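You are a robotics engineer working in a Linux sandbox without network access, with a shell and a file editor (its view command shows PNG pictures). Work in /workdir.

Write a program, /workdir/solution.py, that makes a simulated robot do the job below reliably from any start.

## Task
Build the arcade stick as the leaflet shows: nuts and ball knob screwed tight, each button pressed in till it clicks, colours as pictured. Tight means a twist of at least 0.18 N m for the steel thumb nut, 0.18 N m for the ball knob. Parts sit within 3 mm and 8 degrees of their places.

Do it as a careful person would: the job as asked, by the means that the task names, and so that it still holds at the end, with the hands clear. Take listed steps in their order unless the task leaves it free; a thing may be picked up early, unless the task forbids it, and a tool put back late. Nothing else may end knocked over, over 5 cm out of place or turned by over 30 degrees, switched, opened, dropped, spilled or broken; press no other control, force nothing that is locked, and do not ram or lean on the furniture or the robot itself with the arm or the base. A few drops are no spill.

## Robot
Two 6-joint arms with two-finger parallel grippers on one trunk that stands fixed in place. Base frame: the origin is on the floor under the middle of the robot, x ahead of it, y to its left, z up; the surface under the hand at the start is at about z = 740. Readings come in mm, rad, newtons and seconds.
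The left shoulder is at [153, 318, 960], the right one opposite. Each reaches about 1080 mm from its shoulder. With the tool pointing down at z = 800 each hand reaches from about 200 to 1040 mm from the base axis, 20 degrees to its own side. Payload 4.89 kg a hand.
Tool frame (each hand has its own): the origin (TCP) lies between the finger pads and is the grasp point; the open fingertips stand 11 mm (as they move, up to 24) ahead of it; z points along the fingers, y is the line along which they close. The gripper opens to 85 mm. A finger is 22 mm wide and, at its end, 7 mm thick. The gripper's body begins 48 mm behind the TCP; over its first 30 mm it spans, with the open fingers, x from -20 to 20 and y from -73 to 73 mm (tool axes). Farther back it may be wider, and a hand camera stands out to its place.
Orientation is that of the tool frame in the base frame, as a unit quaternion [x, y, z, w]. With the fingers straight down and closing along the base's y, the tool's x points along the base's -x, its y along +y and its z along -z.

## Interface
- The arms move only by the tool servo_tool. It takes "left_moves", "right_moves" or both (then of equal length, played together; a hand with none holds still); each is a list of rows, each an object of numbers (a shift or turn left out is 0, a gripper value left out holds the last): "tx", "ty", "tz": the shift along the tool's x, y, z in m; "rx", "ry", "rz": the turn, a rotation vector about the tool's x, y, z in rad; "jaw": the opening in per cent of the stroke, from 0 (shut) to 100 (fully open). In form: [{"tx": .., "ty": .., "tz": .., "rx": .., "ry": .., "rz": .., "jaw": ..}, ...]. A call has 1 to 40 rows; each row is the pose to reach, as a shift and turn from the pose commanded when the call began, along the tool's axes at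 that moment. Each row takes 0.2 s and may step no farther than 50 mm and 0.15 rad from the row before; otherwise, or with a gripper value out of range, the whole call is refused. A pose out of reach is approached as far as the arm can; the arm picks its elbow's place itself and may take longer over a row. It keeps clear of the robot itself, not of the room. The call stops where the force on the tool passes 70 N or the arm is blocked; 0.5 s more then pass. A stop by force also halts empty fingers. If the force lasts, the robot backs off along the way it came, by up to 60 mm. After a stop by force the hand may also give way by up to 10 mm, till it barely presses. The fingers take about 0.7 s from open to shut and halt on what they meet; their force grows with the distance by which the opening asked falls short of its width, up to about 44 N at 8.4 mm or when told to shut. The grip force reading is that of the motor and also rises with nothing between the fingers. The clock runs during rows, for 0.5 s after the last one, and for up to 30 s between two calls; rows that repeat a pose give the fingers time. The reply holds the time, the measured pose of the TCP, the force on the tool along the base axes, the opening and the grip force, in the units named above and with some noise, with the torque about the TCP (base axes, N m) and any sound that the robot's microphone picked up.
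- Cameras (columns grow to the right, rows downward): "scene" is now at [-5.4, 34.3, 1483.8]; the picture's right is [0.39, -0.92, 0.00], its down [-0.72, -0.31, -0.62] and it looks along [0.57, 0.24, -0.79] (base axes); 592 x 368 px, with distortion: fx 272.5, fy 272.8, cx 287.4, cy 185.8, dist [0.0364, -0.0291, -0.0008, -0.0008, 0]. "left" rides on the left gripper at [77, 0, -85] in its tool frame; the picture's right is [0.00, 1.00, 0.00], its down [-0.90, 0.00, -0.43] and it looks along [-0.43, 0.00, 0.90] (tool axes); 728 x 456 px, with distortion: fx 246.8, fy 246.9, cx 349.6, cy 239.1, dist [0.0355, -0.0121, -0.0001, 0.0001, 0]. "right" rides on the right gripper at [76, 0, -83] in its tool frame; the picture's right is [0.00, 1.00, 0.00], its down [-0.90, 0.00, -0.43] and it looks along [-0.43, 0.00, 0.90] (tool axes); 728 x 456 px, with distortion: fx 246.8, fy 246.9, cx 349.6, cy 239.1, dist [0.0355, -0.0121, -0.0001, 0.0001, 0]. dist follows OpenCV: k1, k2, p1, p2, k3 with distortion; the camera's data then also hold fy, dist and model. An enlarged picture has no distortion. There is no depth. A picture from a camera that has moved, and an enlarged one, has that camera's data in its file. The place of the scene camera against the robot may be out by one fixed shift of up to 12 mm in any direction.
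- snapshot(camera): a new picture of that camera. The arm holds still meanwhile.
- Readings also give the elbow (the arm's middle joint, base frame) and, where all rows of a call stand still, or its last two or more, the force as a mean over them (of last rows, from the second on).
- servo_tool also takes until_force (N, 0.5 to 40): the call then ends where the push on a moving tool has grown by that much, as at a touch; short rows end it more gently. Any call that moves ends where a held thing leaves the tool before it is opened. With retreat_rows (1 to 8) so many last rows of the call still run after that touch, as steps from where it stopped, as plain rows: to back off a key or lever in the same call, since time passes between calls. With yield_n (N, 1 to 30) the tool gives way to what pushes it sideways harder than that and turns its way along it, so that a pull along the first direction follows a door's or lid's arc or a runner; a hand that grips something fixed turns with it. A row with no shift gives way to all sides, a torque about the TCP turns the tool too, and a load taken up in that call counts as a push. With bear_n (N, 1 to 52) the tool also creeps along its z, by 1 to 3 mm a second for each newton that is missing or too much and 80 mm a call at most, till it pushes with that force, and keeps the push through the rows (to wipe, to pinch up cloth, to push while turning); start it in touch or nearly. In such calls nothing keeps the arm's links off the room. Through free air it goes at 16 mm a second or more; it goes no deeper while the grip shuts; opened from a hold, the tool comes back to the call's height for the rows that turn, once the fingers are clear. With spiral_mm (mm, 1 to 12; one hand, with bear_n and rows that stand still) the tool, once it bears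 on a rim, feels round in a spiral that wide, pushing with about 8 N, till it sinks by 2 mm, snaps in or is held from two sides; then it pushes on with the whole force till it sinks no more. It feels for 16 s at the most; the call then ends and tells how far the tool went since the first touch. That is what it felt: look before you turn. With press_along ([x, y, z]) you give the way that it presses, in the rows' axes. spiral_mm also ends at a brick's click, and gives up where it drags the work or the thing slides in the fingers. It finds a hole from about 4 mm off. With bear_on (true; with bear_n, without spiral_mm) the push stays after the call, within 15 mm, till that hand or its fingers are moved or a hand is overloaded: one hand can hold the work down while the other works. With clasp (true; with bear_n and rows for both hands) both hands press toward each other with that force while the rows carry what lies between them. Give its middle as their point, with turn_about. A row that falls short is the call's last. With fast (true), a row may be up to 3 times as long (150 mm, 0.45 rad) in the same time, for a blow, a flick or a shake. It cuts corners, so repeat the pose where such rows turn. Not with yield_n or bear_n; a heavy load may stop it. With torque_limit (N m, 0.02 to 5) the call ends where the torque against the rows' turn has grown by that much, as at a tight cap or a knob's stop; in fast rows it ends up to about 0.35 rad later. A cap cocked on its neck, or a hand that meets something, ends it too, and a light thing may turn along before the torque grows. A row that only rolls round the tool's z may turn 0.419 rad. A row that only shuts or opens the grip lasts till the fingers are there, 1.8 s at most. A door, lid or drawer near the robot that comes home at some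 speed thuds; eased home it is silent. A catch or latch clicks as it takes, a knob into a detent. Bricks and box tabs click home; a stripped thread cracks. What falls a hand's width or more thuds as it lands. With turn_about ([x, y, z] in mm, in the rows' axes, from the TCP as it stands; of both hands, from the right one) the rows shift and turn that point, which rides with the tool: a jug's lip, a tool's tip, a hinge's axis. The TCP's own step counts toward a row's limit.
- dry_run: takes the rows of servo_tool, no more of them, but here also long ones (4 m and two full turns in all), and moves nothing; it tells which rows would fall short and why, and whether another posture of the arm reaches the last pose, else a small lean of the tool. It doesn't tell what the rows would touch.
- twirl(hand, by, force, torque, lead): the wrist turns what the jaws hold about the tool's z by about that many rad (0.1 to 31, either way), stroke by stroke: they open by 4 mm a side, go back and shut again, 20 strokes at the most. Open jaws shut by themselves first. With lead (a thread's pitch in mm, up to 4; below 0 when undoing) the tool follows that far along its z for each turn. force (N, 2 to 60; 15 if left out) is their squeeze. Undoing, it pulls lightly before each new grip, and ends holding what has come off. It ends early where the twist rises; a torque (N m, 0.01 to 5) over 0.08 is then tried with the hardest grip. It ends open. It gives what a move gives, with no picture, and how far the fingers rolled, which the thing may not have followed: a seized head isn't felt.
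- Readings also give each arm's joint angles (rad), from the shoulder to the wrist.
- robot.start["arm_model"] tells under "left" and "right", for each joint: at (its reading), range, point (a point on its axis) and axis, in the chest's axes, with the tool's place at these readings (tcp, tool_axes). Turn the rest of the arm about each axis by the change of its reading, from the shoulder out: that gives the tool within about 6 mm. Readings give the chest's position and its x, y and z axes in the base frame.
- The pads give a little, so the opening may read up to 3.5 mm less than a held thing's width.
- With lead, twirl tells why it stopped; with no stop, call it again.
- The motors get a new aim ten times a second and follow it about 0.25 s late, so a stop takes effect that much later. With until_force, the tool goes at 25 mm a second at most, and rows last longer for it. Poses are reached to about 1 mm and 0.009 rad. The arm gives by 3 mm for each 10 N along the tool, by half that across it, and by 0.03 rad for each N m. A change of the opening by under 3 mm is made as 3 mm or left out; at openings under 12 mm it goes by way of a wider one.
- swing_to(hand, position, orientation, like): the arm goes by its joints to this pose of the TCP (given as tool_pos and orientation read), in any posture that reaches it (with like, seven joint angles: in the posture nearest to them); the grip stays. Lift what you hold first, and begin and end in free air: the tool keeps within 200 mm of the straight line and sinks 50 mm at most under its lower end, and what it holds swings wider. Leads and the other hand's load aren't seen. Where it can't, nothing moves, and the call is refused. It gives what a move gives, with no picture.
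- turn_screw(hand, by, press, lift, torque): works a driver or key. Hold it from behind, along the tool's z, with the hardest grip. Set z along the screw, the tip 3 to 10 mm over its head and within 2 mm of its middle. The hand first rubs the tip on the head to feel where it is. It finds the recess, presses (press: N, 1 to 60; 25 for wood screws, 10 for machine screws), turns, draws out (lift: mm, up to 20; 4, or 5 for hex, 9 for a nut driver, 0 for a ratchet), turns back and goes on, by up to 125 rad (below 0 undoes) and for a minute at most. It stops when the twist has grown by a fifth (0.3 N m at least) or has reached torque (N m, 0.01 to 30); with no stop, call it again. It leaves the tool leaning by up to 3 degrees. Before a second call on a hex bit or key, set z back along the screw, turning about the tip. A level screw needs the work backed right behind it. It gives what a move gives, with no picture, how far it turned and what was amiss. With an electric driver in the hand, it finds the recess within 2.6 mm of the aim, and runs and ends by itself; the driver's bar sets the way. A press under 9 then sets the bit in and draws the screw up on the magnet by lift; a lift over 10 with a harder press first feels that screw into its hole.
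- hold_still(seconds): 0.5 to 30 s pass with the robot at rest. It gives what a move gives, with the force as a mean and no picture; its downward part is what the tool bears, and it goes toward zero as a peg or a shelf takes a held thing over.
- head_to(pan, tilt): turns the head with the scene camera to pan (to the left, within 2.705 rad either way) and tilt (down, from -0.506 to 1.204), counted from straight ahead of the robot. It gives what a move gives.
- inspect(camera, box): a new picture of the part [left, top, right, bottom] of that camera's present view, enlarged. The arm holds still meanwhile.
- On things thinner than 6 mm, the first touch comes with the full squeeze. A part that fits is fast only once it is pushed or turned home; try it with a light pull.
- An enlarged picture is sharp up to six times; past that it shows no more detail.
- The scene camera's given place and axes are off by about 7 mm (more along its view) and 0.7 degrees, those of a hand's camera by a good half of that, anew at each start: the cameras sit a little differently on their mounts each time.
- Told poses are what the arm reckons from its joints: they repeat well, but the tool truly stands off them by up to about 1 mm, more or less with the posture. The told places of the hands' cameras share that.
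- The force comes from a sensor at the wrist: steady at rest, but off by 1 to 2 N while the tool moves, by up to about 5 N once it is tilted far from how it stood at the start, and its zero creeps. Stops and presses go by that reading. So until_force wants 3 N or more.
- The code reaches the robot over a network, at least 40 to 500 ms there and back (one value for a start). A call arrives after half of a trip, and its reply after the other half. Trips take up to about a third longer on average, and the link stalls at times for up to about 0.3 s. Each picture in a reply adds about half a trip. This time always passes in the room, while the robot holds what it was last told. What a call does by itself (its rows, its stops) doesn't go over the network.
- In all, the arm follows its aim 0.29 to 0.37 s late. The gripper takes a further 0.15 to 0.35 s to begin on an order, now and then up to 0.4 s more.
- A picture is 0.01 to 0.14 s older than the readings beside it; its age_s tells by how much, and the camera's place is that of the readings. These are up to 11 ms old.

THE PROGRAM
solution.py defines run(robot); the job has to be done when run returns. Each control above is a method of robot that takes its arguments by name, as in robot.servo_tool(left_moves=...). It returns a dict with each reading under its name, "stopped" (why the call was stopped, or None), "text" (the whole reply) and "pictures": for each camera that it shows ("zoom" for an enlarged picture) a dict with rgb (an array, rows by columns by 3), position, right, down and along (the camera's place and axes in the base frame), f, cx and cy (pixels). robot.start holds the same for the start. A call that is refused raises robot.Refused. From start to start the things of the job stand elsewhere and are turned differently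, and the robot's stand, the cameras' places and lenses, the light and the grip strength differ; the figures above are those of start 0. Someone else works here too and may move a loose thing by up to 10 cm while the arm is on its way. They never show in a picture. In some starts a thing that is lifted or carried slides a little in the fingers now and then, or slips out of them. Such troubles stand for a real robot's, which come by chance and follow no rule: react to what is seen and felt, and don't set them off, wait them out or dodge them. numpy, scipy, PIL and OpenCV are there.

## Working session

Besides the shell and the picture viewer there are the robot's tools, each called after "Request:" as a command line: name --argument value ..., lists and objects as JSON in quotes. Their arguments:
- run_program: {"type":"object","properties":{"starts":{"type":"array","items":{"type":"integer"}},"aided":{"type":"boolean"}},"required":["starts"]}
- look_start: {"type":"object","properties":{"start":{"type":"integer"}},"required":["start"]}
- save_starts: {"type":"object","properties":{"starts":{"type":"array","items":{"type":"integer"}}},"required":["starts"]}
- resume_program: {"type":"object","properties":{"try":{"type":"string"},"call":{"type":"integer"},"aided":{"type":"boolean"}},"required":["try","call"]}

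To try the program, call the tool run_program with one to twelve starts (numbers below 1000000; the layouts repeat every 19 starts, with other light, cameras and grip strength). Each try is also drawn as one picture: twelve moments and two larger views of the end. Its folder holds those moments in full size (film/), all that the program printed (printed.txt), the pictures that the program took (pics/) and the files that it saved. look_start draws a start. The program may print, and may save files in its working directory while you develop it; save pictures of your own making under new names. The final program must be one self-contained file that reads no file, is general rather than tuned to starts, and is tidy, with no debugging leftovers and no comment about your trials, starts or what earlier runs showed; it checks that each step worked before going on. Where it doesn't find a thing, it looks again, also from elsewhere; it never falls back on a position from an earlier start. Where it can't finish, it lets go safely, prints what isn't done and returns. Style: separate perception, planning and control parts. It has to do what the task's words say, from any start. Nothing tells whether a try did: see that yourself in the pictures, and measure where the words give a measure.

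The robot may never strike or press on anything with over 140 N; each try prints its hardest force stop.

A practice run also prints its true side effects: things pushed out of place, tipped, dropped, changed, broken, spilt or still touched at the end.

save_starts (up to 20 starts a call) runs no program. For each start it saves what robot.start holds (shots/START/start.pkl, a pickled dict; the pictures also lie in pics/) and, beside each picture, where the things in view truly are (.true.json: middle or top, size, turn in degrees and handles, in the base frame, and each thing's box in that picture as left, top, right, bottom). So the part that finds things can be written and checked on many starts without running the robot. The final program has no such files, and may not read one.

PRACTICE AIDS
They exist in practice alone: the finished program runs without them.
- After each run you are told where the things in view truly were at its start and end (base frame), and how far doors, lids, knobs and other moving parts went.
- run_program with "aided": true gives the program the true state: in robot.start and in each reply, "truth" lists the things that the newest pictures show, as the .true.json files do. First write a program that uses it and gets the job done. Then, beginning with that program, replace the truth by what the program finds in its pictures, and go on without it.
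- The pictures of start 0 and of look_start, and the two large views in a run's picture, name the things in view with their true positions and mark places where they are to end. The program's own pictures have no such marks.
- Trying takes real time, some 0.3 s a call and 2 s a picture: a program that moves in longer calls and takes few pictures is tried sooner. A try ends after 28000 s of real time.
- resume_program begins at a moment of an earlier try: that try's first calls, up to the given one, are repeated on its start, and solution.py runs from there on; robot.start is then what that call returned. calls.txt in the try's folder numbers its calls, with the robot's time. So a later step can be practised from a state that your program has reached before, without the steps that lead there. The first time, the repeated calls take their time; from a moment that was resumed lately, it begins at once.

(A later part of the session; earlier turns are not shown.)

Request:
run_program --starts '[1000,1001,1002,1003,1004,1005,1006,1007,1008,1009,1010,1011]'

```text
start 1000: the program ran to its end; ended at 1457 s after 578 calls; force stops 0; side effects: none; picture: runs/017_start1000/film.png
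truly, at the start (base frame, mm): arcade stick case middle [649.0, 345.0, 781.0], turned 29.0 degrees; lever unit middle [902.0, 776.0, 776.0], turned -167.0 degrees; shaft sleeve middle [843.0, 634.0, 767.0], turned 1.0 degrees; dust washer middle [771.0, 619.0, 765.0], turned -90.0 degrees; steel thumb nut middle [680.0, 560.0, 759.0], turned -22.0 degrees; steel thumb nut middle [898.0, 519.0, 759.0], turned -127.0 degrees; ball knob middle [642.0, 571.0, 768.0], turned -109.0 degrees; blue arcade button middle [802.0, -73.0, 754.0], turned 84.0 degrees; red arcade button middle [601.0, 136.0, 754.0], turned 38.0 degrees; yellow arcade button middle [700.0, 27.0, 766.0], turned 146.0 degrees; green arcade button middle [839.0, 6.0, 766.0], turned -166.0 degrees; green arcade button middle [958.0, 26.0, 754.0], turned 95.0 degrees; yellow arcade button middle [890.0, 279.0, 766.0], turned -19.0 degrees; red arcade button middle [784.0, 146.0, 766.0], turned -55.0 degrees; blue arcade button middle [619.0, -2.0, 756.0], turned 125.0 degrees; small white button middle [696.0, 159.0, 766.0], turned -169.0 degrees
truly, at the end (base frame, mm): arcade stick case middle [649.0, 345.0, 781.0], turned 28.0 degrees; lever unit middle [569.0, 297.0, 802.0], turned -152.0 degrees; shaft sleeve middle [568.0, 297.0, 813.0], turned -75.0 degrees; dust washer middle [569.0, 297.0, 799.0], turned -75.0 degrees; steel thumb nut middle [591.0, 256.0, 807.0], turned -158.0 degrees; steel thumb nut middle [547.0, 337.0, 804.0], turned 174.0 degrees; ball knob middle [566.0, 297.0, 844.0], turned -14.0 degrees; blue arcade button middle [643.0, 347.0, 793.0], turned 113.0 degrees; red arcade button middle [728.0, 354.0, 797.0], turned -174.0 degrees; yellow arcade button middle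 [692.0, 334.0, 795.0], turned 131.0 degrees; green arcade button middle [748.0, 410.0, 799.0], turned 162.0 degrees; green arcade button middle [661.0, 304.0, 794.0], turned 38.0 degrees; yellow arcade button middle [709.0, 396.0, 796.0], turned -53.0 degrees; red arcade button middle [673.0, 377.0, 794.0], turned -96.0 degrees; blue arcade button middle [766.0, 368.0, 800.0], turned 162.0 degrees; small white button middle [649.0, 421.0, 793.0], turned -81.0 degrees
The arcade stick is built.

start 1001: the program ran to its end; ended at 1357 s after 516 calls; force stops 0; side effects: none; picture: runs/017_start1001/film.png
truly, at the start (base frame, mm): arcade stick case middle [711.0, 344.0, 785.0], turned -90.0 degrees; lever unit middle [617.0, 646.0, 788.0], turned 179.0 degrees; shaft sleeve middle [815.0, 683.0, 767.0], turned -71.0 degrees; dust washer middle [721.0, 619.0, 765.0], turned -90.0 degrees; steel thumb nut middle [813.0, 640.0, 759.0], turned 114.0 degrees; ball knob middle [864.0, 585.0, 768.0], turned -92.0 degrees; blue arcade button middle [815.0, -2.0, 766.0], turned -174.0 degrees; red arcade button middle [568.0, 304.0, 754.0], turned -103.0 degrees; green arcade button middle [597.0, -97.0, 754.0], turned -170.0 degrees; green arcade button middle [600.0, 27.0, 766.0], turned -180.0 degrees; yellow arcade button middle [843.0, 403.0, 766.0], turned -147.0 degrees; red arcade button middle [876.0, 33.0, 766.0], turned 92.0 degrees; blue arcade button middle [687.0, -88.0, 754.0], turned -47.0 degrees; small white button middle [847.0, 95.0, 766.0], turned 154.0 degrees; small white button middle [770.0, 69.0, 766.0], turned -76.0 degrees; small white button middle [735.0, -52.0, 766.0], turned -36.0 degrees
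truly, at the end (base frame, mm): arcade stick case middle [711.0, 344.0, 785.0], turned -90.0 degrees; lever unit middle [707.0, 436.0, 810.0], turned -90.0 degrees; shaft sleeve middle [707.0, 436.0, 821.0], turned 94.0 degrees; dust washer middle [706.0, 436.0, 807.0], turned -75.0 degrees; steel thumb nut middle [660.0, 436.0, 813.0], turned 96.0 degrees; steel thumb nut middle [752.0, 436.0, 813.0], turned 178.0 degrees; ball knob middle [707.0, 436.0, 852.0], turned -153.0 degrees; blue arcade button middle [715.0, 348.0, 797.0], turned -142.0 degrees; red arcade button middle [728.0, 307.0, 797.0], turned -132.0 degrees; yellow arcade button middle [728.0, 266.0, 797.0], turned 24.0 degrees; green arcade button middle [669.0, 352.0, 797.0], turned 163.0 degrees; green arcade button middle [722.0, 225.0, 797.0], turned -166.0 degrees; yellow arcade button middle [682.0, 311.0, 797.0], turned -41.0 degrees; red arcade button middle [682.0, 270.0, 797.0], turned 120.0 degrees; blue arcade button middle [676.0, 229.0, 797.0], turned -47.0 degrees; small white button middle [778.0, 266.0, 797.0], turned 169.0 degrees
The arcade stick is built.

start 1002: the program ran to its end; ended at 1522 s after 589 calls; force stops 0; side effects: none; picture: runs/017_start1002/film.png
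truly, at the start (base frame, mm): arcade stick case middle [509.0, 312.0, 782.0], turned -32.0 degrees; lever unit middle [681.0, 499.0, 788.0], turned -90.0 degrees; shaft sleeve middle [669.0, 684.0, 767.0], turned 51.0 degrees; dust washer middle [621.0, 569.0, 765.0], turned -90.0 degrees; steel thumb nut middle [780.0, 651.0, 759.0], turned 123.0 degrees; steel thumb nut middle [748.0, 576.0, 759.0], turned 13.0 degrees; ball knob middle [377.0, 520.0, 756.0], turned -167.0 degrees; blue arcade button middle [459.0, -12.0, 756.0], turned -66.0 degrees; red arcade button middle [649.0, -156.0, 754.0], turned 162.0 degrees; yellow arcade button middle [466.0, -78.0, 754.0], turned -107.0 degrees; green arcade button middle [459.0, 93.0, 756.0], turned -103.0 degrees; green arcade button middle [653.0, 67.0, 766.0], turned 75.0 degrees; yellow arcade button middle [821.0, -53.0, 754.0], turned 81.0 degrees; red arcade button middle [627.0, -82.0, 766.0], turned 137.0 degrees; blue arcade button middle [788.0, -102.0, 766.0], turned -161.0 degrees; small white button middle [728.0, 363.0, 766.0], turned 178.0 degrees
truly, at the end (base frame, mm): arcade stick case middle [508.0, 312.0, 782.0], turned -32.0 degrees; lever unit middle [427.0, 357.0, 803.0], turned -32.0 degrees; shaft sleeve middle [426.0, 357.0, 813.0], turned -144.0 degrees; dust washer middle [426.0, 357.0, 800.0], turned -178.0 degrees; steel thumb nut middle [401.0, 318.0, 805.0], turned 133.0 degrees; steel thumb nut middle [450.0, 396.0, 807.0], turned 144.0 degrees; ball knob middle [425.0, 357.0, 844.0], turned 116.0 degrees; blue arcade button middle [585.0, 221.0, 798.0], turned -83.0 degrees; red arcade button middle [554.0, 247.0, 796.0], turned -48.0 degrees; yellow arcade button middle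 [582.0, 284.0, 797.0], turned -108.0 degrees; green arcade button middle [478.0, 281.0, 792.0], turned 118.0 degrees; green arcade button middle [613.0, 257.0, 799.0], turned 88.0 degrees; yellow arcade button middle [519.0, 269.0, 794.0], turned 66.0 degrees; red arcade button middle [547.0, 306.0, 796.0], turned 96.0 degrees; blue arcade button middle [506.0, 318.0, 793.0], turned -135.0 degrees; small white button middle [608.0, 327.0, 799.0], turned 167.0 degrees
white button: it is not as it was seen
The arcade stick is built.

start 1003: the program ran to its end; ended at 1423 s after 538 calls; force stops 1, the hardest at 70 N; side effects: none; picture: runs/017_start1003/film.png
truly, at the start (base frame, mm): arcade stick case middle [542.0, 405.0, 779.0], turned 176.0 degrees; lever unit middle [563.0, 590.0, 782.0], turned -126.0 degrees; shaft sleeve middle [843.0, 689.0, 767.0], turned 93.0 degrees; dust washer middle [721.0, 569.0, 765.0], turned -90.0 degrees; steel thumb nut middle [842.0, 350.0, 759.0], turned -97.0 degrees; steel thumb nut middle [719.0, 394.0, 759.0], turned -63.0 degrees; ball knob middle [721.0, 711.0, 756.0], turned 169.0 degrees; blue arcade button middle [687.0, 186.0, 766.0], turned 20.0 degrees; red arcade button middle [692.0, 80.0, 766.0], turned -88.0 degrees; yellow arcade button middle [874.0, -136.0, 754.0], turned -86.0 degrees; green arcade button middle [649.0, -155.0, 754.0], turned -35.0 degrees; green arcade button middle [827.0, 120.0, 766.0], turned -35.0 degrees; yellow arcade button middle [576.0, -45.0, 754.0], turned -14.0 degrees; red arcade button middle [555.0, 64.0, 754.0], turned 164.0 degrees; blue arcade button middle [566.0, 128.0, 759.0], turned -141.0 degrees; small white button middle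 [541.0, 220.0, 754.0], turned -151.0 degrees
truly, at the end (base frame, mm): arcade stick case middle [541.0, 405.0, 779.0], turned 176.0 degrees; lever unit middle [632.0, 404.0, 809.0], turned 176.0 degrees; shaft sleeve middle [632.0, 404.0, 819.0], turned 73.0 degrees; dust washer middle [632.0, 404.0, 806.0], turned -60.0 degrees; steel thumb nut middle [629.0, 358.0, 812.0], turned -148.0 degrees; steel thumb nut middle [635.0, 450.0, 812.0], turned -45.0 degrees; ball knob middle [630.0, 404.0, 850.0], turned -120.0 degrees; blue arcade button middle [544.0, 401.0, 791.0], turned 51.0 degrees; red arcade button middle [503.0, 392.0, 789.0], turned -71.0 degrees; yellow arcade button middle [510.0, 438.0, 789.0], turned 18.0 degrees; green arcade button middle [552.0, 447.0, 791.0], turned -63.0 degrees; green arcade button middle [422.0, 404.0, 785.0], turned 10.0 degrees; yellow arcade button middle [462.0, 395.0, 787.0], turned -25.0 degrees; red arcade button middle [469.0, 441.0, 787.0], turned -73.0 degrees; blue arcade button middle [429.0, 450.0, 785.0], turned 14.0 degrees; small white button middle [499.0, 342.0, 789.0], turned 45.0 degrees
The arcade stick is built.

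start 1004: the program ran to its end; ended at 1349 s after 485 calls; force stops 0; side effects: none; picture: runs/017_start1004/film.png
truly, at the start (base frame, mm): arcade stick case middle [653.0, 338.0, 781.0], turned 167.0 degrees; lever unit middle [746.0, 735.0, 776.0], turned 3.0 degrees; shaft sleeve middle [822.0, 713.0, 755.0], turned -65.0 degrees; dust washer middle [771.0, 569.0, 765.0], turned -90.0 degrees; steel thumb nut middle [703.0, 616.0, 759.0], turned -125.0 degrees; steel thumb nut middle [648.0, 506.0, 759.0], turned -129.0 degrees; ball knob middle [876.0, 627.0, 768.0], turned -25.0 degrees; blue arcade button middle [696.0, 175.0, 766.0], turned 28.0 degrees; red arcade button middle [973.0, -11.0, 754.0], turned -77.0 degrees; yellow arcade button middle [837.0, -130.0, 754.0], turned -5.0 degrees; green arcade button middle [624.0, -41.0, 754.0], turned 35.0 degrees; green arcade button middle [858.0, 28.0, 766.0], turned 33.0 degrees; yellow arcade button middle [897.0, 290.0, 766.0], turned -177.0 degrees; red arcade button middle [807.0, 90.0, 766.0], turned 155.0 degrees; blue arcade button middle [877.0, -72.0, 766.0], turned 111.0 degrees; small white button middle [693.0, -25.0, 766.0], turned -60.0 degrees
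truly, at the end (base frame, mm): arcade stick case middle [653.0, 338.0, 781.0], turned 167.0 degrees; lever unit middle [742.0, 322.0, 810.0], turned -13.0 degrees; shaft sleeve middle [742.0, 321.0, 820.0], turned 10.0 degrees; dust washer middle [742.0, 321.0, 807.0], turned -135.0 degrees; steel thumb nut middle [753.0, 366.0, 814.0], turned -114.0 degrees; steel thumb nut middle [732.0, 277.0, 813.0], turned 165.0 degrees; ball knob middle [741.0, 322.0, 851.0], turned 40.0 degrees; blue arcade button middle [656.0, 333.0, 793.0], turned 43.0 degrees; red arcade button middle [1016.0, -42.0, 755.0], turned -78.0 degrees; yellow arcade button middle [628.0, 375.0, 792.0], turned -52.0 degrees; green arcade button middle [670.0, 377.0, 794.0], turned 5.0 degrees; yellow arcade button middle [573.0, 341.0, 790.0], turned -180.0 degrees; red arcade button middle [613.0, 331.0, 792.0], turned 168.0 degrees; blue arcade button middle [877.0, -72.0, 766.0], turned 111.0 degrees; small white button middle [562.0, 292.0, 790.0], turned -46.0 degrees; small white button middle [601.0, 282.0, 791.0], turned -157.0 degrees
red button: it is not as it was seen
red button: the red button lies where the fingers cannot take it
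red button: the red button lies where the fingers cannot take it
red button: the red button lies where the fingers cannot take it
red button: the red button lies where the fingers cannot take it
red button: the red button lies where the fingers cannot take it
red button: the red button lies where the fingers cannot take it
red button: the red button lies where the fingers cannot take it
red button: the red button lies where the fingers cannot take it
red button: the red button lies where the fingers cannot take it
Stopped, since the red button could not be fitted.
Not fitted: red button, blue button

start 1005: the program ran to its end; ended at 1381 s after 508 calls; force stops 0; side effects: none; picture: runs/017_start1005/film.png
truly, at the start (base frame, mm): arcade stick case middle [524.0, 411.0, 781.0], turned -99.0 degrees; lever unit middle [788.0, 825.0, 776.0], turned -9.0 degrees; shaft sleeve middle [703.0, 781.0, 767.0], turned -179.0 degrees; dust washer middle [671.0, 669.0, 765.0], turned -90.0 degrees; steel thumb nut middle [823.0, 737.0, 759.0], turned 37.0 degrees; steel thumb nut middle [724.0, 527.0, 759.0], turned -177.0 degrees; ball knob middle [588.0, 843.0, 756.0], turned 172.0 degrees; blue arcade button middle [492.0, 81.0, 754.0], turned 73.0 degrees; red arcade button middle [755.0, 465.0, 766.0], turned -20.0 degrees; yellow arcade button middle [707.0, 177.0, 766.0], turned -111.0 degrees; green arcade button middle [685.0, 288.0, 766.0], turned -137.0 degrees; green arcade button middle [523.0, -5.0, 754.0], turned 126.0 degrees; yellow arcade button middle [638.0, 152.0, 766.0], turned -111.0 degrees; red arcade button middle [865.0, 39.0, 754.0], turned -38.0 degrees; blue arcade button middle [800.0, -21.0, 754.0], turned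 -116.0 degrees; small white button middle [567.0, 52.0, 766.0], turned 166.0 degrees
truly, at the end (base frame, mm): arcade stick case middle [523.0, 412.0, 780.0], turned -99.0 degrees; lever unit middle [530.0, 504.0, 806.0], turned 81.0 degrees; shaft sleeve middle [529.0, 504.0, 816.0], turned -116.0 degrees; dust washer middle [530.0, 504.0, 803.0], turned -120.0 degrees; steel thumb nut middle [575.0, 497.0, 813.0], turned 91.0 degrees; steel thumb nut middle [484.0, 511.0, 805.0], turned -171.0 degrees; ball knob middle [527.0, 504.0, 847.0], turned 38.0 degrees; blue arcade button middle [526.0, 415.0, 792.0], turned 118.0 degrees; red arcade button middle [532.0, 373.0, 793.0], turned -35.0 degrees; yellow arcade button middle [487.0, 384.0, 789.0], turned -82.0 degrees; green arcade button middle [513.0, 293.0, 792.0], turned -135.0 degrees; green arcade button middle [482.0, 426.0, 789.0], turned -159.0 degrees; yellow arcade button middle [525.0, 332.0, 793.0], turned -112.0 degrees; red arcade button middle [481.0, 344.0, 789.0], turned 15.0 degrees; blue arcade button middle [468.0, 304.0, 788.0], turned -90.0 degrees; small white button middle [575.0, 325.0, 797.0], turned 180.0 degrees
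The arcade stick is built.

start 1006: the program ran to its end; ended at 1489 s after 496 calls; force stops 0; side effects: none; picture: runs/017_start1006/film.png
truly, at the start (base frame, mm): arcade stick case middle [589.0, 505.0, 782.0], turned -177.0 degrees; lever unit middle [731.0, 699.0, 788.0], turned -90.0 degrees; dust washer middle [671.0, 769.0, 765.0], turned -90.0 degrees; steel thumb nut middle [528.0, 731.0, 747.0], turned 18.0 degrees; steel thumb nut middle [662.0, 838.0, 759.0], turned -30.0 degrees; ball knob middle [509.0, 635.0, 756.0], turned 119.0 degrees; blue arcade button middle [549.0, 123.0, 766.0], turned 8.0 degrees; red arcade button middle [686.0, 61.0, 754.0], turned -103.0 degrees; yellow arcade button middle [571.0, 305.0, 766.0], turned -47.0 degrees; green arcade button middle [610.0, 49.0, 754.0], turned -4.0 degrees; green arcade button middle [791.0, 59.0, 754.0], turned -90.0 degrees; yellow arcade button middle [701.0, 251.0, 766.0], turned -176.0 degrees; red arcade button middle [509.0, 136.0, 754.0], turned -111.0 degrees; blue arcade button middle [728.0, 177.0, 766.0], turned 15.0 degrees; small white button middle [524.0, 239.0, 754.0], turned -138.0 degrees; small white button middle [657.0, 137.0, 766.0], turned 164.0 degrees
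truly, at the end (base frame, mm): arcade stick case middle [589.0, 505.0, 782.0], turned -177.0 degrees; lever unit middle [680.0, 515.0, 809.0], turned 2.0 degrees; shaft sleeve middle [680.0, 515.0, 820.0], turned -51.0 degrees; dust washer middle [680.0, 515.0, 807.0], turned -89.0 degrees; steel thumb nut middle [678.0, 561.0, 813.0], turned 29.0 degrees; steel thumb nut middle [683.0, 469.0, 813.0], turned -125.0 degrees; ball knob middle [679.0, 515.0, 851.0], turned 33.0 degrees; blue arcade button middle [472.0, 536.0, 791.0], turned 20.0 degrees; red arcade button middle [514.0, 532.0, 792.0], turned 29.0 degrees; yellow arcade button middle [512.0, 486.0, 792.0], turned -91.0 degrees; green arcade button middle [471.0, 490.0, 791.0], turned 57.0 degrees; green arcade button middle [595.0, 548.0, 794.0], turned -102.0 degrees; yellow arcade button middle [555.0, 534.0, 793.0], turned 169.0 degrees; red arcade button middle [553.0, 488.0, 793.0], turned -80.0 degrees; blue arcade button middle [593.0, 502.0, 794.0], turned 44.0 degrees; small white button middle [474.0, 434.0, 791.0], turned -109.0 degrees
The arcade stick is built.

start 1007: the program ran to its end; ended at 1406 s after 529 calls; force stops 0; side effects: none; picture: runs/017_start1007/film.png
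truly, at the start (base frame, mm): arcade stick case middle [464.0, 453.0, 780.0], turned 12.0 degrees; lever unit middle [449.0, 671.0, 776.0], turned 89.0 degrees; shaft sleeve middle [747.0, 717.0, 767.0], turned 20.0 degrees; dust washer middle [607.0, 670.0, 765.0], turned -90.0 degrees; steel thumb nut middle [692.0, 790.0, 759.0], turned -143.0 degrees; steel thumb nut middle [519.0, 620.0, 759.0], turned 94.0 degrees; ball knob middle [730.0, 535.0, 768.0], turned 36.0 degrees; blue arcade button middle [646.0, 36.0, 766.0], turned 79.0 degrees; red arcade button middle [615.0, -30.0, 754.0], turned -8.0 degrees; yellow arcade button middle [633.0, 187.0, 766.0], turned 159.0 degrees; green arcade button middle [568.0, 196.0, 766.0], turned 117.0 degrees; green arcade button middle [519.0, -42.0, 754.0], turned -141.0 degrees; yellow arcade button middle [714.0, 116.0, 766.0], turned -11.0 degrees; red arcade button middle [707.0, 51.0, 766.0], turned 140.0 degrees; blue arcade button middle [458.0, 58.0, 756.0], turned -54.0 degrees; small white button middle [484.0, 197.0, 766.0], turned -96.0 degrees
truly, at the end (base frame, mm): arcade stick case middle [462.0, 453.0, 780.0], turned 12.0 degrees; lever unit middle [373.0, 429.0, 801.0], turned 13.0 degrees; shaft sleeve middle [372.0, 428.0, 811.0], turned -70.0 degrees; dust washer middle [372.0, 428.0, 798.0], turned -90.0 degrees; steel thumb nut middle [362.0, 473.0, 804.0], turned -103.0 degrees; steel thumb nut middle [382.0, 383.0, 805.0], turned 14.0 degrees; ball knob middle [370.0, 429.0, 842.0], turned 17.0 degrees; blue arcade button middle [457.0, 456.0, 792.0], turned 126.0 degrees; red arcade button middle [540.0, 439.0, 796.0], turned 69.0 degrees; yellow arcade button middle [534.0,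 485.0, 795.0], turned 173.0 degrees; green arcade button middle [576.0, 488.0, 798.0], turned 147.0 degrees; green arcade button middle [463.0, 410.0, 792.0], turned 173.0 degrees; yellow arcade button middle [500.0, 430.0, 794.0], turned -57.0 degrees; red arcade button middle [494.0, 476.0, 793.0], turned -175.0 degrees; blue arcade button middle [582.0, 442.0, 798.0], turned 177.0 degrees; small white button middle [484.0, 525.0, 793.0], turned -24.0 degrees
yellow button: the fingers did not close on it as they should
The arcade stick is built.

start 1008: the program ran to its end; ended at 1624 s after 556 calls; force stops 0; side effects: none; picture: runs/017_start1008/film.png
truly, at the start (base frame, mm): arcade stick case middle [574.0, 374.0, 782.0], turned 23.0 degrees; lever unit middle [774.0, 690.0, 788.0], turned -60.0 degrees; shaft sleeve middle [544.0, 571.0, 767.0], turned -97.0 degrees; dust washer middle [671.0, 619.0, 765.0], turned -90.0 degrees; steel thumb nut middle [555.0, 664.0, 759.0], turned -51.0 degrees; steel thumb nut middle [510.0, 614.0, 747.0], turned 69.0 degrees; ball knob middle [662.0, 788.0, 756.0], turned -155.0 degrees; blue arcade button middle [614.0, 120.0, 766.0], turned 167.0 degrees; red arcade button middle [834.0, -80.0, 754.0], turned 60.0 degrees; yellow arcade button middle [787.0, 168.0, 766.0], turned -59.0 degrees; green arcade button middle [506.0, -60.0, 754.0], turned -95.0 degrees; green arcade button middle [788.0, 247.0, 766.0], turned 42.0 degrees; yellow arcade button middle [590.0, -87.0, 754.0], turned 86.0 degrees; red arcade button middle [681.0, 157.0, 766.0], turned -47.0 degrees; blue arcade button middle [509.0, 6.0, 756.0], turned -77.0 degrees; small white button middle [834.0, 69.0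, 766.0], turned -110.0 degrees
truly, at the end (base frame, mm): arcade stick case middle [574.0, 374.0, 782.0], turned 23.0 degrees; lever unit middle [490.0, 334.0, 804.0], turned -157.0 degrees; shaft sleeve middle [490.0, 334.0, 815.0], turned -173.0 degrees; dust washer middle [490.0, 334.0, 802.0], turned -90.0 degrees; steel thumb nut middle [508.0, 292.0, 808.0], turned 172.0 degrees; steel thumb nut middle [472.0, 377.0, 807.0], turned -2.0 degrees; ball knob middle [489.0, 334.0, 846.0], turned -6.0 degrees; blue arcade button middle [568.0, 377.0, 794.0], turned -163.0 degrees; red arcade button middle [653.0, 375.0, 797.0], turned -133.0 degrees; yellow arcade button middle [639.0, 419.0, 796.0], turned -87.0 degrees; green arcade button middle [582.0, 333.0, 794.0], turned -158.0 degrees; green arcade button middle [680.0, 429.0, 798.0], turned 40.0 degrees; yellow arcade button middle [616.0, 359.0, 795.0], turned 70.0 degrees; red arcade button middle [602.0, 403.0, 795.0], turned -47.0 degrees; blue arcade button middle [694.0, 386.0, 798.0], turned -40.0 degrees; small white button middle [658.0, 481.0, 797.0], turned -39.0 degrees
thumb nut: the fingers did not close on it as they should
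white button: it has left the fingers
The arcade stick is built.

start 1009: the program ran to its end; ended at 1713 s after 846 calls; force stops 0; side effects: none; picture: runs/017_start1009/film.png
truly, at the start (base frame, mm): arcade stick case middle [611.0, 394.0, 785.0], turned -90.0 degrees; lever unit middle [753.0, 716.0, 788.0], turned 4.0 degrees; shaft sleeve middle [633.0, 804.0, 755.0], turned 82.0 degrees; dust washer middle [621.0, 669.0, 765.0], turned -90.0 degrees; steel thumb nut middle [480.0, 533.0, 752.0], turned -57.0 degrees; steel thumb nut middle [583.0, 773.0, 759.0], turned -99.0 degrees; ball knob middle [498.0, 729.0, 768.0], turned 37.0 degrees; blue arcade button middle [594.0, 69.0, 766.0], turned 165.0 degrees; red arcade button middle [451.0, 319.0, 754.0], turned -10.0 degrees; yellow arcade button middle [740.0, -40.0, 754.0], turned 6.0 degrees; green arcade button middle [519.0, 104.0, 766.0], turned -119.0 degrees; green arcade button middle [731.0, 516.0, 766.0], turned -159.0 degrees; yellow arcade button middle [468.0, 121.0, 754.0], turned -17.0 degrees; red arcade button middle [528.0, 213.0, 766.0], turned -88.0 degrees; blue arcade button middle [474.0, -17.0, 754.0], turned 129.0 degrees; small white button middle [586.0, 180.0, 766.0], turned -95.0 degrees
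truly, at the end (base frame, mm): arcade stick case middle [611.0, 394.0, 785.0], turned -90.0 degrees; lever unit middle [617.0, 595.0, 780.0], turned 92.0 degrees; shaft sleeve middle [633.0, 804.0, 755.0], turned 82.0 degrees; dust washer middle [621.0, 673.0, 765.0], turned -93.0 degrees; steel thumb nut middle [480.0, 533.0, 752.0], turned -57.0 degrees; steel thumb nut middle [583.0, 773.0, 759.0], turned -98.0 degrees; ball knob middle [498.0, 729.0, 768.0], turned 37.0 degrees; blue arcade button middle [594.0, 69.0, 766.0], turned 165.0 degrees; red arcade button middle [451.0, 319.0, 754.0], turned -10.0 degrees; yellow arcade button middle [740.0, -40.0, 754.0], turned 6.0 degrees; green arcade button middle [519.0, 104.0, 766.0], turned -119.0 degrees; green arcade button middle [731.0, 516.0, 766.0], turned -159.0 degrees; yellow arcade button middle [468.0, 121.0, 754.0], turned -17.0 degrees; red arcade button middle [528.0, 213.0, 766.0], turned -88.0 degrees; blue arcade button middle [474.0, -17.0, 754.0], turned 129.0 degrees; small white button middle [586.0, 180.0, 766.0], turned -95.0 degrees
lever unit: it has left the fingers
lever unit: it is not as it was seen
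lever unit: it is not as it was seen
Stopped, since no lever unit was found.
Not fitted: lever unit, thumb nut, thumb nut, shaft sleeve, dust washer, ball knob, white button, white button, white button, blue button, red button, yellow button, green button, green button, yellow button, red button, blue button

start 1010: the program ran to its end; ended at 1365 s after 502 calls; force stops 0; side effects: none; picture: runs/017_start1010/film.png
truly, at the start (base frame, mm): arcade stick case middle [571.0, 387.0, 782.0], turned 9.0 degrees; lever unit middle [745.0, 657.0, 788.0], turned -156.0 degrees; shaft sleeve middle [527.0, 603.0, 755.0], turned -116.0 degrees; dust washer middle [671.0, 669.0, 765.0], turned -90.0 degrees; steel thumb nut middle [745.0, 822.0, 747.0], turned 113.0 degrees; steel thumb nut middle [525.0, 702.0, 747.0], turned -145.0 degrees; ball knob middle [618.0, 543.0, 768.0], turned -99.0 degrees; blue arcade button middle [711.0, 97.0, 766.0], turned -104.0 degrees; red arcade button middle [593.0, 65.0, 766.0], turned 173.0 degrees; yellow arcade button middle [869.0, 108.0, 754.0], turned 55.0 degrees; green arcade button middle [660.0, -37.0, 754.0], turned 155.0 degrees; green arcade button middle [776.0, 161.0, 766.0], turned 106.0 degrees; yellow arcade button middle [526.0, 219.0, 754.0], turned -108.0 degrees; red arcade button middle [816.0, -56.0, 754.0], turned -19.0 degrees; blue arcade button middle [776.0, 57.0, 766.0], turned 24.0 degrees; small white button middle [794.0, 489.0, 766.0], turned 84.0 degrees
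truly, at the end (base frame, mm): arcade stick case middle [572.0, 387.0, 782.0], turned 9.0 degrees; lever unit middle [481.0, 369.0, 804.0], turned 9.0 degrees; shaft sleeve middle [481.0, 369.0, 815.0], turned 61.0 degrees; dust washer middle [482.0, 368.0, 802.0], turned -95.0 degrees; steel thumb nut middle [474.0, 414.0, 807.0], turned 9.0 degrees; steel thumb nut middle [488.0, 323.0, 808.0], turned 165.0 degrees; ball knob middle [480.0, 369.0, 846.0], turned -62.0 degrees; blue arcade button middle [567.0, 391.0, 793.0], turned -73.0 degrees; red arcade button middle [606.0, 409.0, 795.0], turned -161.0 degrees; yellow arcade button middle [609.0, 363.0, 795.0], turned 87.0 degrees; green arcade button middle [570.0, 345.0, 793.0], turned 139.0 degrees; green arcade button middle [688.0, 415.0, 797.0], turned 134.0 degrees; yellow arcade button middle [646.0, 415.0, 796.0], turned -138.0 degrees; red arcade button middle [649.0, 369.0, 796.0], turned 179.0 degrees; blue arcade button middle [691.0, 369.0, 797.0], turned 9.0 degrees; small white button middle [639.0, 464.0, 795.0], turned 72.0 degrees
thumb nut: it is not as it was seen
The arcade stick is built.

start 1011: the program ran to its end; ended at 1494 s after 503 calls; force stops 0; side effects: none; picture: runs/017_start1011/film.png
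truly, at the start (base frame, mm): arcade stick case middle [561.0, 494.0, 785.0], turned -90.0 degrees; lever unit middle [631.0, 699.0, 788.0], turned -90.0 degrees; shaft sleeve middle [397.0, 737.0, 755.0], turned -7.0 degrees; dust washer middle [571.0, 769.0, 765.0], turned -90.0 degrees; steel thumb nut middle [493.0, 787.0, 759.0], turned 103.0 degrees; steel thumb nut middle [411.0, 516.0, 747.0], turned -128.0 degrees; ball knob middle [688.0, 568.0, 768.0], turned 66.0 degrees; blue arcade button middle [714.0, 142.0, 766.0], turned 5.0 degrees; red arcade button middle [418.0, 453.0, 754.0], turned -87.0 degrees; yellow arcade button middle [444.0, 325.0, 766.0], turned -169.0 degrees; green arcade button middle [733.0, 210.0, 766.0], turned 140.0 degrees; green arcade button middle [425.0, 251.0, 754.0], turned -62.0 degrees; yellow arcade button middle [602.0, 270.0, 766.0], turned -45.0 degrees; red arcade button middle [492.0, 243.0, 766.0], turned -168.0 degrees; blue arcade button middle [421.0, 86.0, 754.0], turned 84.0 degrees; small white button middle [472.0, 153.0, 766.0], turned 116.0 degrees
truly, at the end (base frame, mm): arcade stick case middle [561.0, 495.0, 785.0], turned -90.0 degrees; lever unit middle [555.0, 587.0, 810.0], turned -90.0 degrees; shaft sleeve middle [555.0, 587.0, 821.0], turned 20.0 degrees; dust washer middle [555.0, 586.0, 807.0], turned -75.0 degrees; steel thumb nut middle [601.0, 587.0, 813.0], turned 167.0 degrees; steel thumb nut middle [509.0, 586.0, 813.0], turned -32.0 degrees; ball knob middle [555.0, 587.0, 852.0], turned -38.0 degrees; blue arcade button middle [565.0, 499.0, 797.0], turned 50.0 degrees; red arcade button middle [577.0, 458.0, 797.0], turned -117.0 degrees; yellow arcade button middle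 [531.0, 461.0, 797.0], turned -79.0 degrees; green arcade button middle [572.0, 376.0, 797.0], turned 154.0 degrees; green arcade button middle [519.0, 502.0, 797.0], turned -75.0 degrees; yellow arcade button middle [577.0, 417.0, 797.0], turned -43.0 degrees; red arcade button middle [531.0, 420.0, 797.0], turned 161.0 degrees; blue arcade button middle [526.0, 379.0, 797.0], turned 111.0 degrees; small white button middle [627.0, 458.0, 797.0], turned -169.0 degrees
The arcade stick is built.
```

```bash
cd /workdir; ls runs/017_start1009 runs/017_start1009/pics | head -40; head -30 runs/017_start1003/calls.txt | cut -c1-220; grep -n -i "limit\|70" runs/017_start1003/calls.txt | cut -c1-200 | head
```

```text
runs/017_start1009:
calls.txt
film
film.png
pics
printed.txt
solution.py

runs/017_start1009/pics:
000_left.json
000_left.png
000_right.json
000_right.png
000_scene.json
000_scene.png
005_zoom.json
005_zoom.png
008_zoom.json
008_zoom.png
010_zoom.json
010_zoom.png
013_zoom.json
013_zoom.png
015_zoom.json
015_zoom.png
018_zoom.json
018_zoom.png
020_zoom.json
020_zoom.png
024_zoom.json
024_zoom.png
027_zoom.json
027_zoom.png
030_zoom.json
030_zoom.png
033_zoom.json
033_zoom.png
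035_zoom.json
035_zoom.png
038_zoom.json
1 3.1 s servo_tool
2 4.2 s servo_tool
3 6.0 s servo_tool
4 6.2 s inspect
5 12.3 s servo_tool
6 12.5 s inspect
7 15.7 s servo_tool
8 15.9 s inspect
9 19.1 s servo_tool
10 19.3 s inspect
11 22.6 s servo_tool
12 22.9 s inspect
13 25.8 s servo_tool
14 26.1 s inspect
15 29.6 s servo_tool
16 29.9 s inspect
17 36.2 s servo_tool
18 38.0 s servo_tool
19 38.3 s inspect
20 42.2 s servo_tool
21 42.4 s inspect
22 44.9 s servo_tool
23 45.1 s inspect
24 49.7 s servo_tool
25 50.0 s inspect
26 54.1 s servo_tool
27 54.4 s inspect
28 58.3 s servo_tool
29 58.6 s inspect
30 62.6 s servo_tool
70:70 131.1 s servo_tool
170:170 601.8 s inspect
270:270 945.1 s servo_tool
344:344 1070.6 s servo_tool
370:370 1124.2 s inspect
398:398 1170.4 s servo_tool
470:470 1303.6 s servo_tool
507:507 1370.9 s servo_tool
```

View /workdir/runs/017_start1009/film.png

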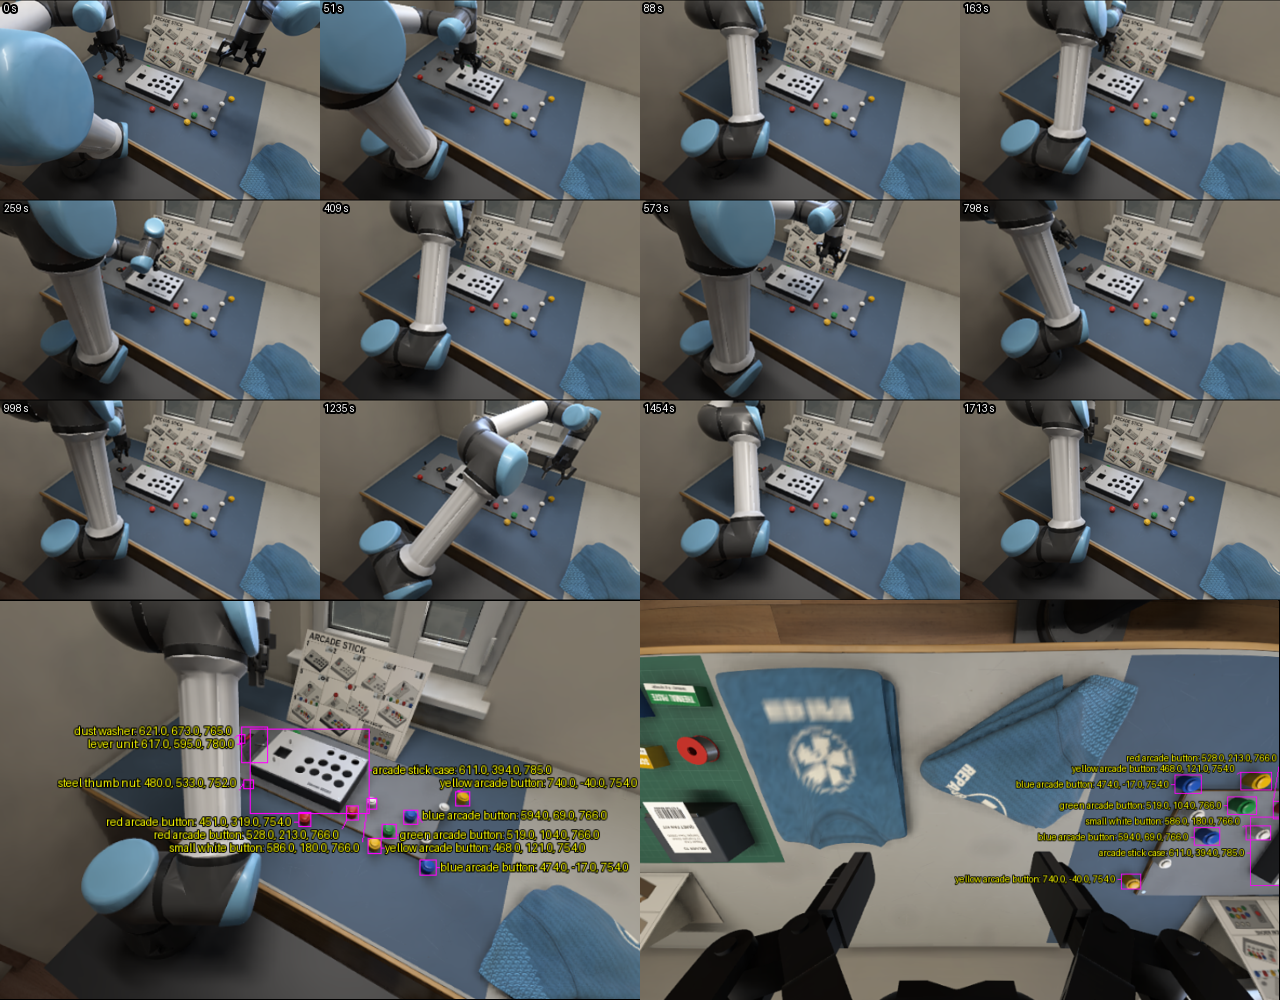

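```bash
cd /workdir && cat runs/017_start1009/pics/005_zoom.json; echo; cat src/20_fit.py; ls runs/017_start1009/pics/*zoom.png | wc -l; sed -n 30,80p runs/017_start1009/calls.txt | tr '\n' ';'
```

```text
{"position": [373.0, 499.2, 1304.2], "right": [0.0023, 1.0, 0.0021], "down": [0.9046, -0.003, 0.4263], "along": [0.4262, 0.0009, -0.9046], "f": 242.0, "cx": 346.3, "cy": 238.7, "age_s": 0.033}
# ======================================================================================================================
# Perception: pictures and the fitting of shapes to their edges
# ======================================================================================================================

def fingertip(opening):
    """How far the fingertips stand ahead of the TCP."""
    return float(np.interp(opening, [0, 20, 30, 45, 60, 85], [24.2, 24.2, 23.6, 22, 19, 11]))


def finger_boxes(opening):
    """The pads, finger backs and knuckles as boxes in the tool frame."""
    tip, half = fingertip(opening), opening / 2
    boxes = []
    for width, inner, outer, back, front in ((11, 0, 7.3, 37.5, 0), (7.5, 7, 13.5, 38, 6), (14, 0, 33, 58, 37)):
        boxes.append(([-width, half + inner, tip - back], [width, half + outer, tip - front]))
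        boxes.append(([-width, -half - outer, tip - back], [width, -half - inner, tip - front]))
    return boxes


def told_camera(picture):
    u, _, vt = np.linalg.svd(np.stack([picture["right"], picture["down"], picture["along"]], 1))
    return pose(picture["position"], u @ vt)


class View:
    """An undistorted picture of a hand camera, with the poses of camera and tool."""

    def __init__(self, picture, mount, fix, opening):
        self.told = told_camera(picture)
        self.tool, self.camera, self.opening = self.told @ inverse(mount), self.told @ fix, opening
        self.rgb, self.f, self.centre = picture["rgb"], float(picture["f"]), np.array([picture["cx"], picture["cy"]], float)
        self.size = np.array(self.rgb.shape[1::-1])
        self.tensors, self.screens, self.blind = {}, [], np.zeros(self.rgb.shape[:2], bool)

    @property
    def eye(self):
        return self.camera[:3, 3]

    def project(self, points):
        local = (points - self.eye) @ self.camera[:3, :3]
        return local[..., :2] / np.maximum(local[..., 2:], 1e-3) * self.f + self.centre

    def ray(self, pixels):
        flat = (np.asarray(pixels, float) - self.centre) / self.f
        return unit(np.concatenate([flat, np.ones_like(flat[..., :1])], -1) @ self.camera[:3, :3].T)

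    def on_level(self, pixels, z):
        ray = self.ray(pixels)
        return self.eye + ray * ((z - self.eye[2]) / np.minimum(ray[..., 2:], -1e-3))

    def pixel_size(self, point):
        return float((point - self.eye) @ self.camera[:3, 2]) / self.f

    def shows(self, points, margin=3):
        """Which points lie inside the picture and are not hidden: by the fingers, a screen (a pose and a box) or a blind spot."""
        pixels = self.project(points)
        seen = ((pixels > margin) & (pixels < self.size - 1 - margin)).all(1)
        seen[seen] = ~self.blind[pixels[seen, 1].astype(int), pixels[seen, 0].astype(int)]
        low = np.flatnonzero(seen & (pixels[:, 1] > self.centre[1]))
        if len(low):
            to_tool = inverse(self.tool)
            local, eye = apply(to_tool, points[low]), apply(to_tool, self.eye)
            hidden = [behind_box(local, eye, np.add(a, -0.4), np.add(b, 0.4)) for a, b in finger_boxes(self.opening)]
            seen[low] = ~np.any(hidden, 0) & (pixels[low, 1] < self.centre[1] + 0.45 * self.f)
        for frame, box in self.screens:
            to_box = inverse(frame)
            seen &= ~behind_box(apply(to_box, points), apply(to_box, self.eye), *box)
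        return seen

    def silhouette(self, pieces, grow=0.0):
        """A mask of the pixels that convex sets of points cover, grown by some mm."""
        mask = np.zeros(self.rgb.shape[:2], np.uint8)
        for points in pieces:
            points = points[(points - self.eye) @ self.camera[:3, 2] > 15]
            if len(points) > 2:
                corners = cv2.convexHull(np.round(self.project(points)).astype(np.int32))
                cv2.fillConvexPoly(mask, corners, 1)
                if grow:
                    cv2.polylines(mask, [corners], True, 1, int(2 * grow / self.pixel_size(points.mean(0))) + 1)
        return mask > 0

    def covered_by(self, shape, frame, grow=0.0):
        return self.silhouette([apply(frame, piece) for piece in shape.pieces], grow)

    def tensor(self, blur):
        """The structure tensor of the colour gradient, and the gradient of the grain, at a blur given in pixels."""
        blur = float(2 ** (np.round(2 * np.log2(np.clip(blur, 1.0, 6))) / 2))
        if blur not in self.tensors:
            image = cv2.GaussianBlur(np.sqrt(self.rgb.astype(np.float32) + 8), (0, 0), blur)
            gx, gy = (cv2.Sobel(image, cv2.CV_32F, dx, 1 - dx, scale=blur / 8) for dx in (1, 0))
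            tensor = np.dstack([(gx * gx).sum(2), (gx * gy).sum(2), (gy * gy).sum(2)])
            self.tensors[blur] = tensor, float(np.median(np.sqrt(tensor[::4, ::4, 0] + tensor[::4, ::4, 2])))
        return self.tensors[blur]

    def edge_profiles(self, points, tangents, offsets, blur):
        """For each point of an outline: the way across it, and the strength of like-running edges at offsets that way."""
        across = unit(np.cross(tangents, points - self.eye))
        pixels = self.project(points[:, None] + across[:, None] * offsets[:, None]).astype(np.float32)
        tensor, grain = self.tensor(blur)
        j = cv2.remap(tensor, pixels[..., 0], pixels[..., 1], cv2.INTER_LINEAR)
        way = unit(self.project(points + 0.1 * tangents) - self.project(points))
        c, s = way[:, :1], way[:, 1:]
        lengthwise = np.maximum(j[..., 0] * c * c + 2 * j[..., 1] * c * s + j[..., 2] * s * s, 0)
        crosswise = np.maximum(j[..., 0] + j[..., 2] - lengthwise, 0)
        return across, np.maximum(np.sqrt(crosswise) - 1.3 * np.sqrt(lengthwise), 0) / (1.5 * grain + 0.04)


def whole_outline(shape, frame, view):
    points, tangents = shape.outline(apply(inverse(frame), view.eye))
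    return apply(frame, points), tangents @ frame[:3, :3].T


def visible_outline(shape, frame, view):
    points, tangents = whole_outline(shape, frame, view)
    seen = view.shows(points)
    return points[seen], tangents[seen]


def match_edges(shape, frame, view, reach):
    """Outline points, the way across the outline, the offset of the likeliest edge within reach, and trust in it."""
    points, tangents = visible_outline(shape, frame, view)
    if len(points) < 4:
        return np.zeros((0, 3)), np.zeros((0, 3)), np.zeros(0), np.zeros(0)
    pixel = view.pixel_size(points.mean(0))
    reach = max(reach, 2 * pixel)
    offsets = np.linspace(-reach, reach, 21)
    across, strength = view.edge_profiles(points, tangents, offsets, max(reach / 7, 0.16) / pixel)
    before, middle, after = strength[:, :-2], strength[:, 1:-1], strength[:, 2:]
    merit = ((middle >= before) & (middle > after)) * middle / (middle + 2) * np.exp(-(offsets[1:-1] / reach) ** 2 * 1.5)
    rows, best = np.arange(len(points)), merit.argmax(1)
    a, b, c = before[rows, best], middle[rows, best], after[rows, best]
    offset = offsets[best + 1] + (offsets[1] - offsets[0]) * np.clip(0.5 * (a - c) / (a - 2 * b + c - 1e-9), -0.5, 0.5)
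    return points, across, offset, (merit[rows, best] > 0) * b * b / (b * b + 1)


def support_of(shape, frame, views, slack=0.35):
    """How much of the outline lies on edges of the pictures, from 0 to 1."""
    scores = []
    for view in views:
        points, _, offset, trust = match_edges(shape, frame, view, 2.5 * slack)
        if len(points):
            scores.append(trust * np.exp(-0.5 * (offset / max(slack, 0.8 * view.pixel_size(points.mean(0)))) ** 2))
    return float(np.concatenate(scores).mean()) if scores else 0.0


def fit(shape, frame, views, reaches=(3, 2, 1.2, 0.7), shift_spread=(20, 20, 20), turn_spread=(0.5, 0.5, 0.5), axes=np.eye(3)):
    """Moves a shape till its outline lies on the pictures' edges.

    The spreads tell how far, along and about the given axes, the shape may be from its first pose.
    """
    first, centre = frame, apply(frame, shape.middle)
    stiffness = np.zeros((6, 6))
    stiffness[:3, :3] = axes @ np.diag(1 / np.square(shift_spread)) @ axes.T
    stiffness[3:, 3:] = axes @ np.diag(1 / np.square(turn_spread)) @ axes.T
    for reach in reaches:
        for _ in range(2):
            points, across, offset, trust = (np.concatenate(c) for c in zip(*[match_edges(shape, frame, v, reach) for v in views]))
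            if len(points) < 10:
                return frame
            middle = apply(frame, shape.middle)
            slope = np.hstack([across, np.cross(points - middle, across)])
            drift = np.concatenate([middle - centre, rotvec_of(frame @ inverse(first))])
            step = np.zeros(6)
            for tolerance in (0.6, 0.35, 0.25):
                weight = trust / (1 + ((offset - slope @ step) / (tolerance * reach)) ** 2) ** 2 / (0.6 * reach) ** 2
                step = np.linalg.solve(slope.T * weight @ slope + stiffness, slope.T @ (weight * offset) - stiffness @ drift)
            frame = shifted(turned_about(frame, step[3:], middle), step[:3])
    return frame


411
30 64.0 s servo_tool;31 64.0 s inspect;32 69.3 s servo_tool;33 69.4 s inspect;34 74.5 s servo_tool;35 74.6 s inspect;36 78.5 s servo_tool;37 78.5 s inspect;38 82.3 s servo_tool;39 82.4 s inspect;40 84.7 s servo_tool;41 88.0 s servo_tool;42 89.5 s servo_tool;43 90.6 s servo_tool;44 93.9 s servo_tool;45 95.0 s servo_tool;46 96.8 s servo_tool;47 96.8 s inspect;48 98.7 s servo_tool;49 98.8 s inspect;50 102.9 s servo_tool;51 103.0 s inspect;52 109.8 s servo_tool;53 109.9 s inspect;54 115.8 s servo_tool;55 115.9 s inspect;56 118.5 s servo_tool;57 118.6 s inspect;58 125.7 s servo_tool;59 125.8 s inspect;60 131.8 s servo_tool;61 131.9 s inspect;62 135.7 s servo_tool;63 135.8 s inspect;64 141.0 s servo_tool;65 141.1 s inspect;66 149.2 s servo_tool;67 149.3 s inspect;68 155.0 s servo_tool;69 155.0 s inspect;70 162.7 s servo_tool;71 162.8 s inspect;72 165.2 s servo_tool;73 165.3 s inspect;74 167.7 s servo_tool;75 167.8 s inspect;76 172.6 s servo_tool;77 172.7 s inspect;78 177.0 s servo_tool;79 177.0 s inspect;80 180.1 s servo_tool;
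```

Request:
save_starts --starts '[1009,1004,1003]'

```text
shots/1009: start.pkl, pics/000_scene.true.json, pics/000_right.true.json, pics/000_left.true.json
shots/1004: start.pkl, pics/000_scene.true.json, pics/000_right.true.json, pics/000_left.true.json
shots/1003: start.pkl, pics/000_scene.true.json, pics/000_right.true.json, pics/000_left.true.json
```

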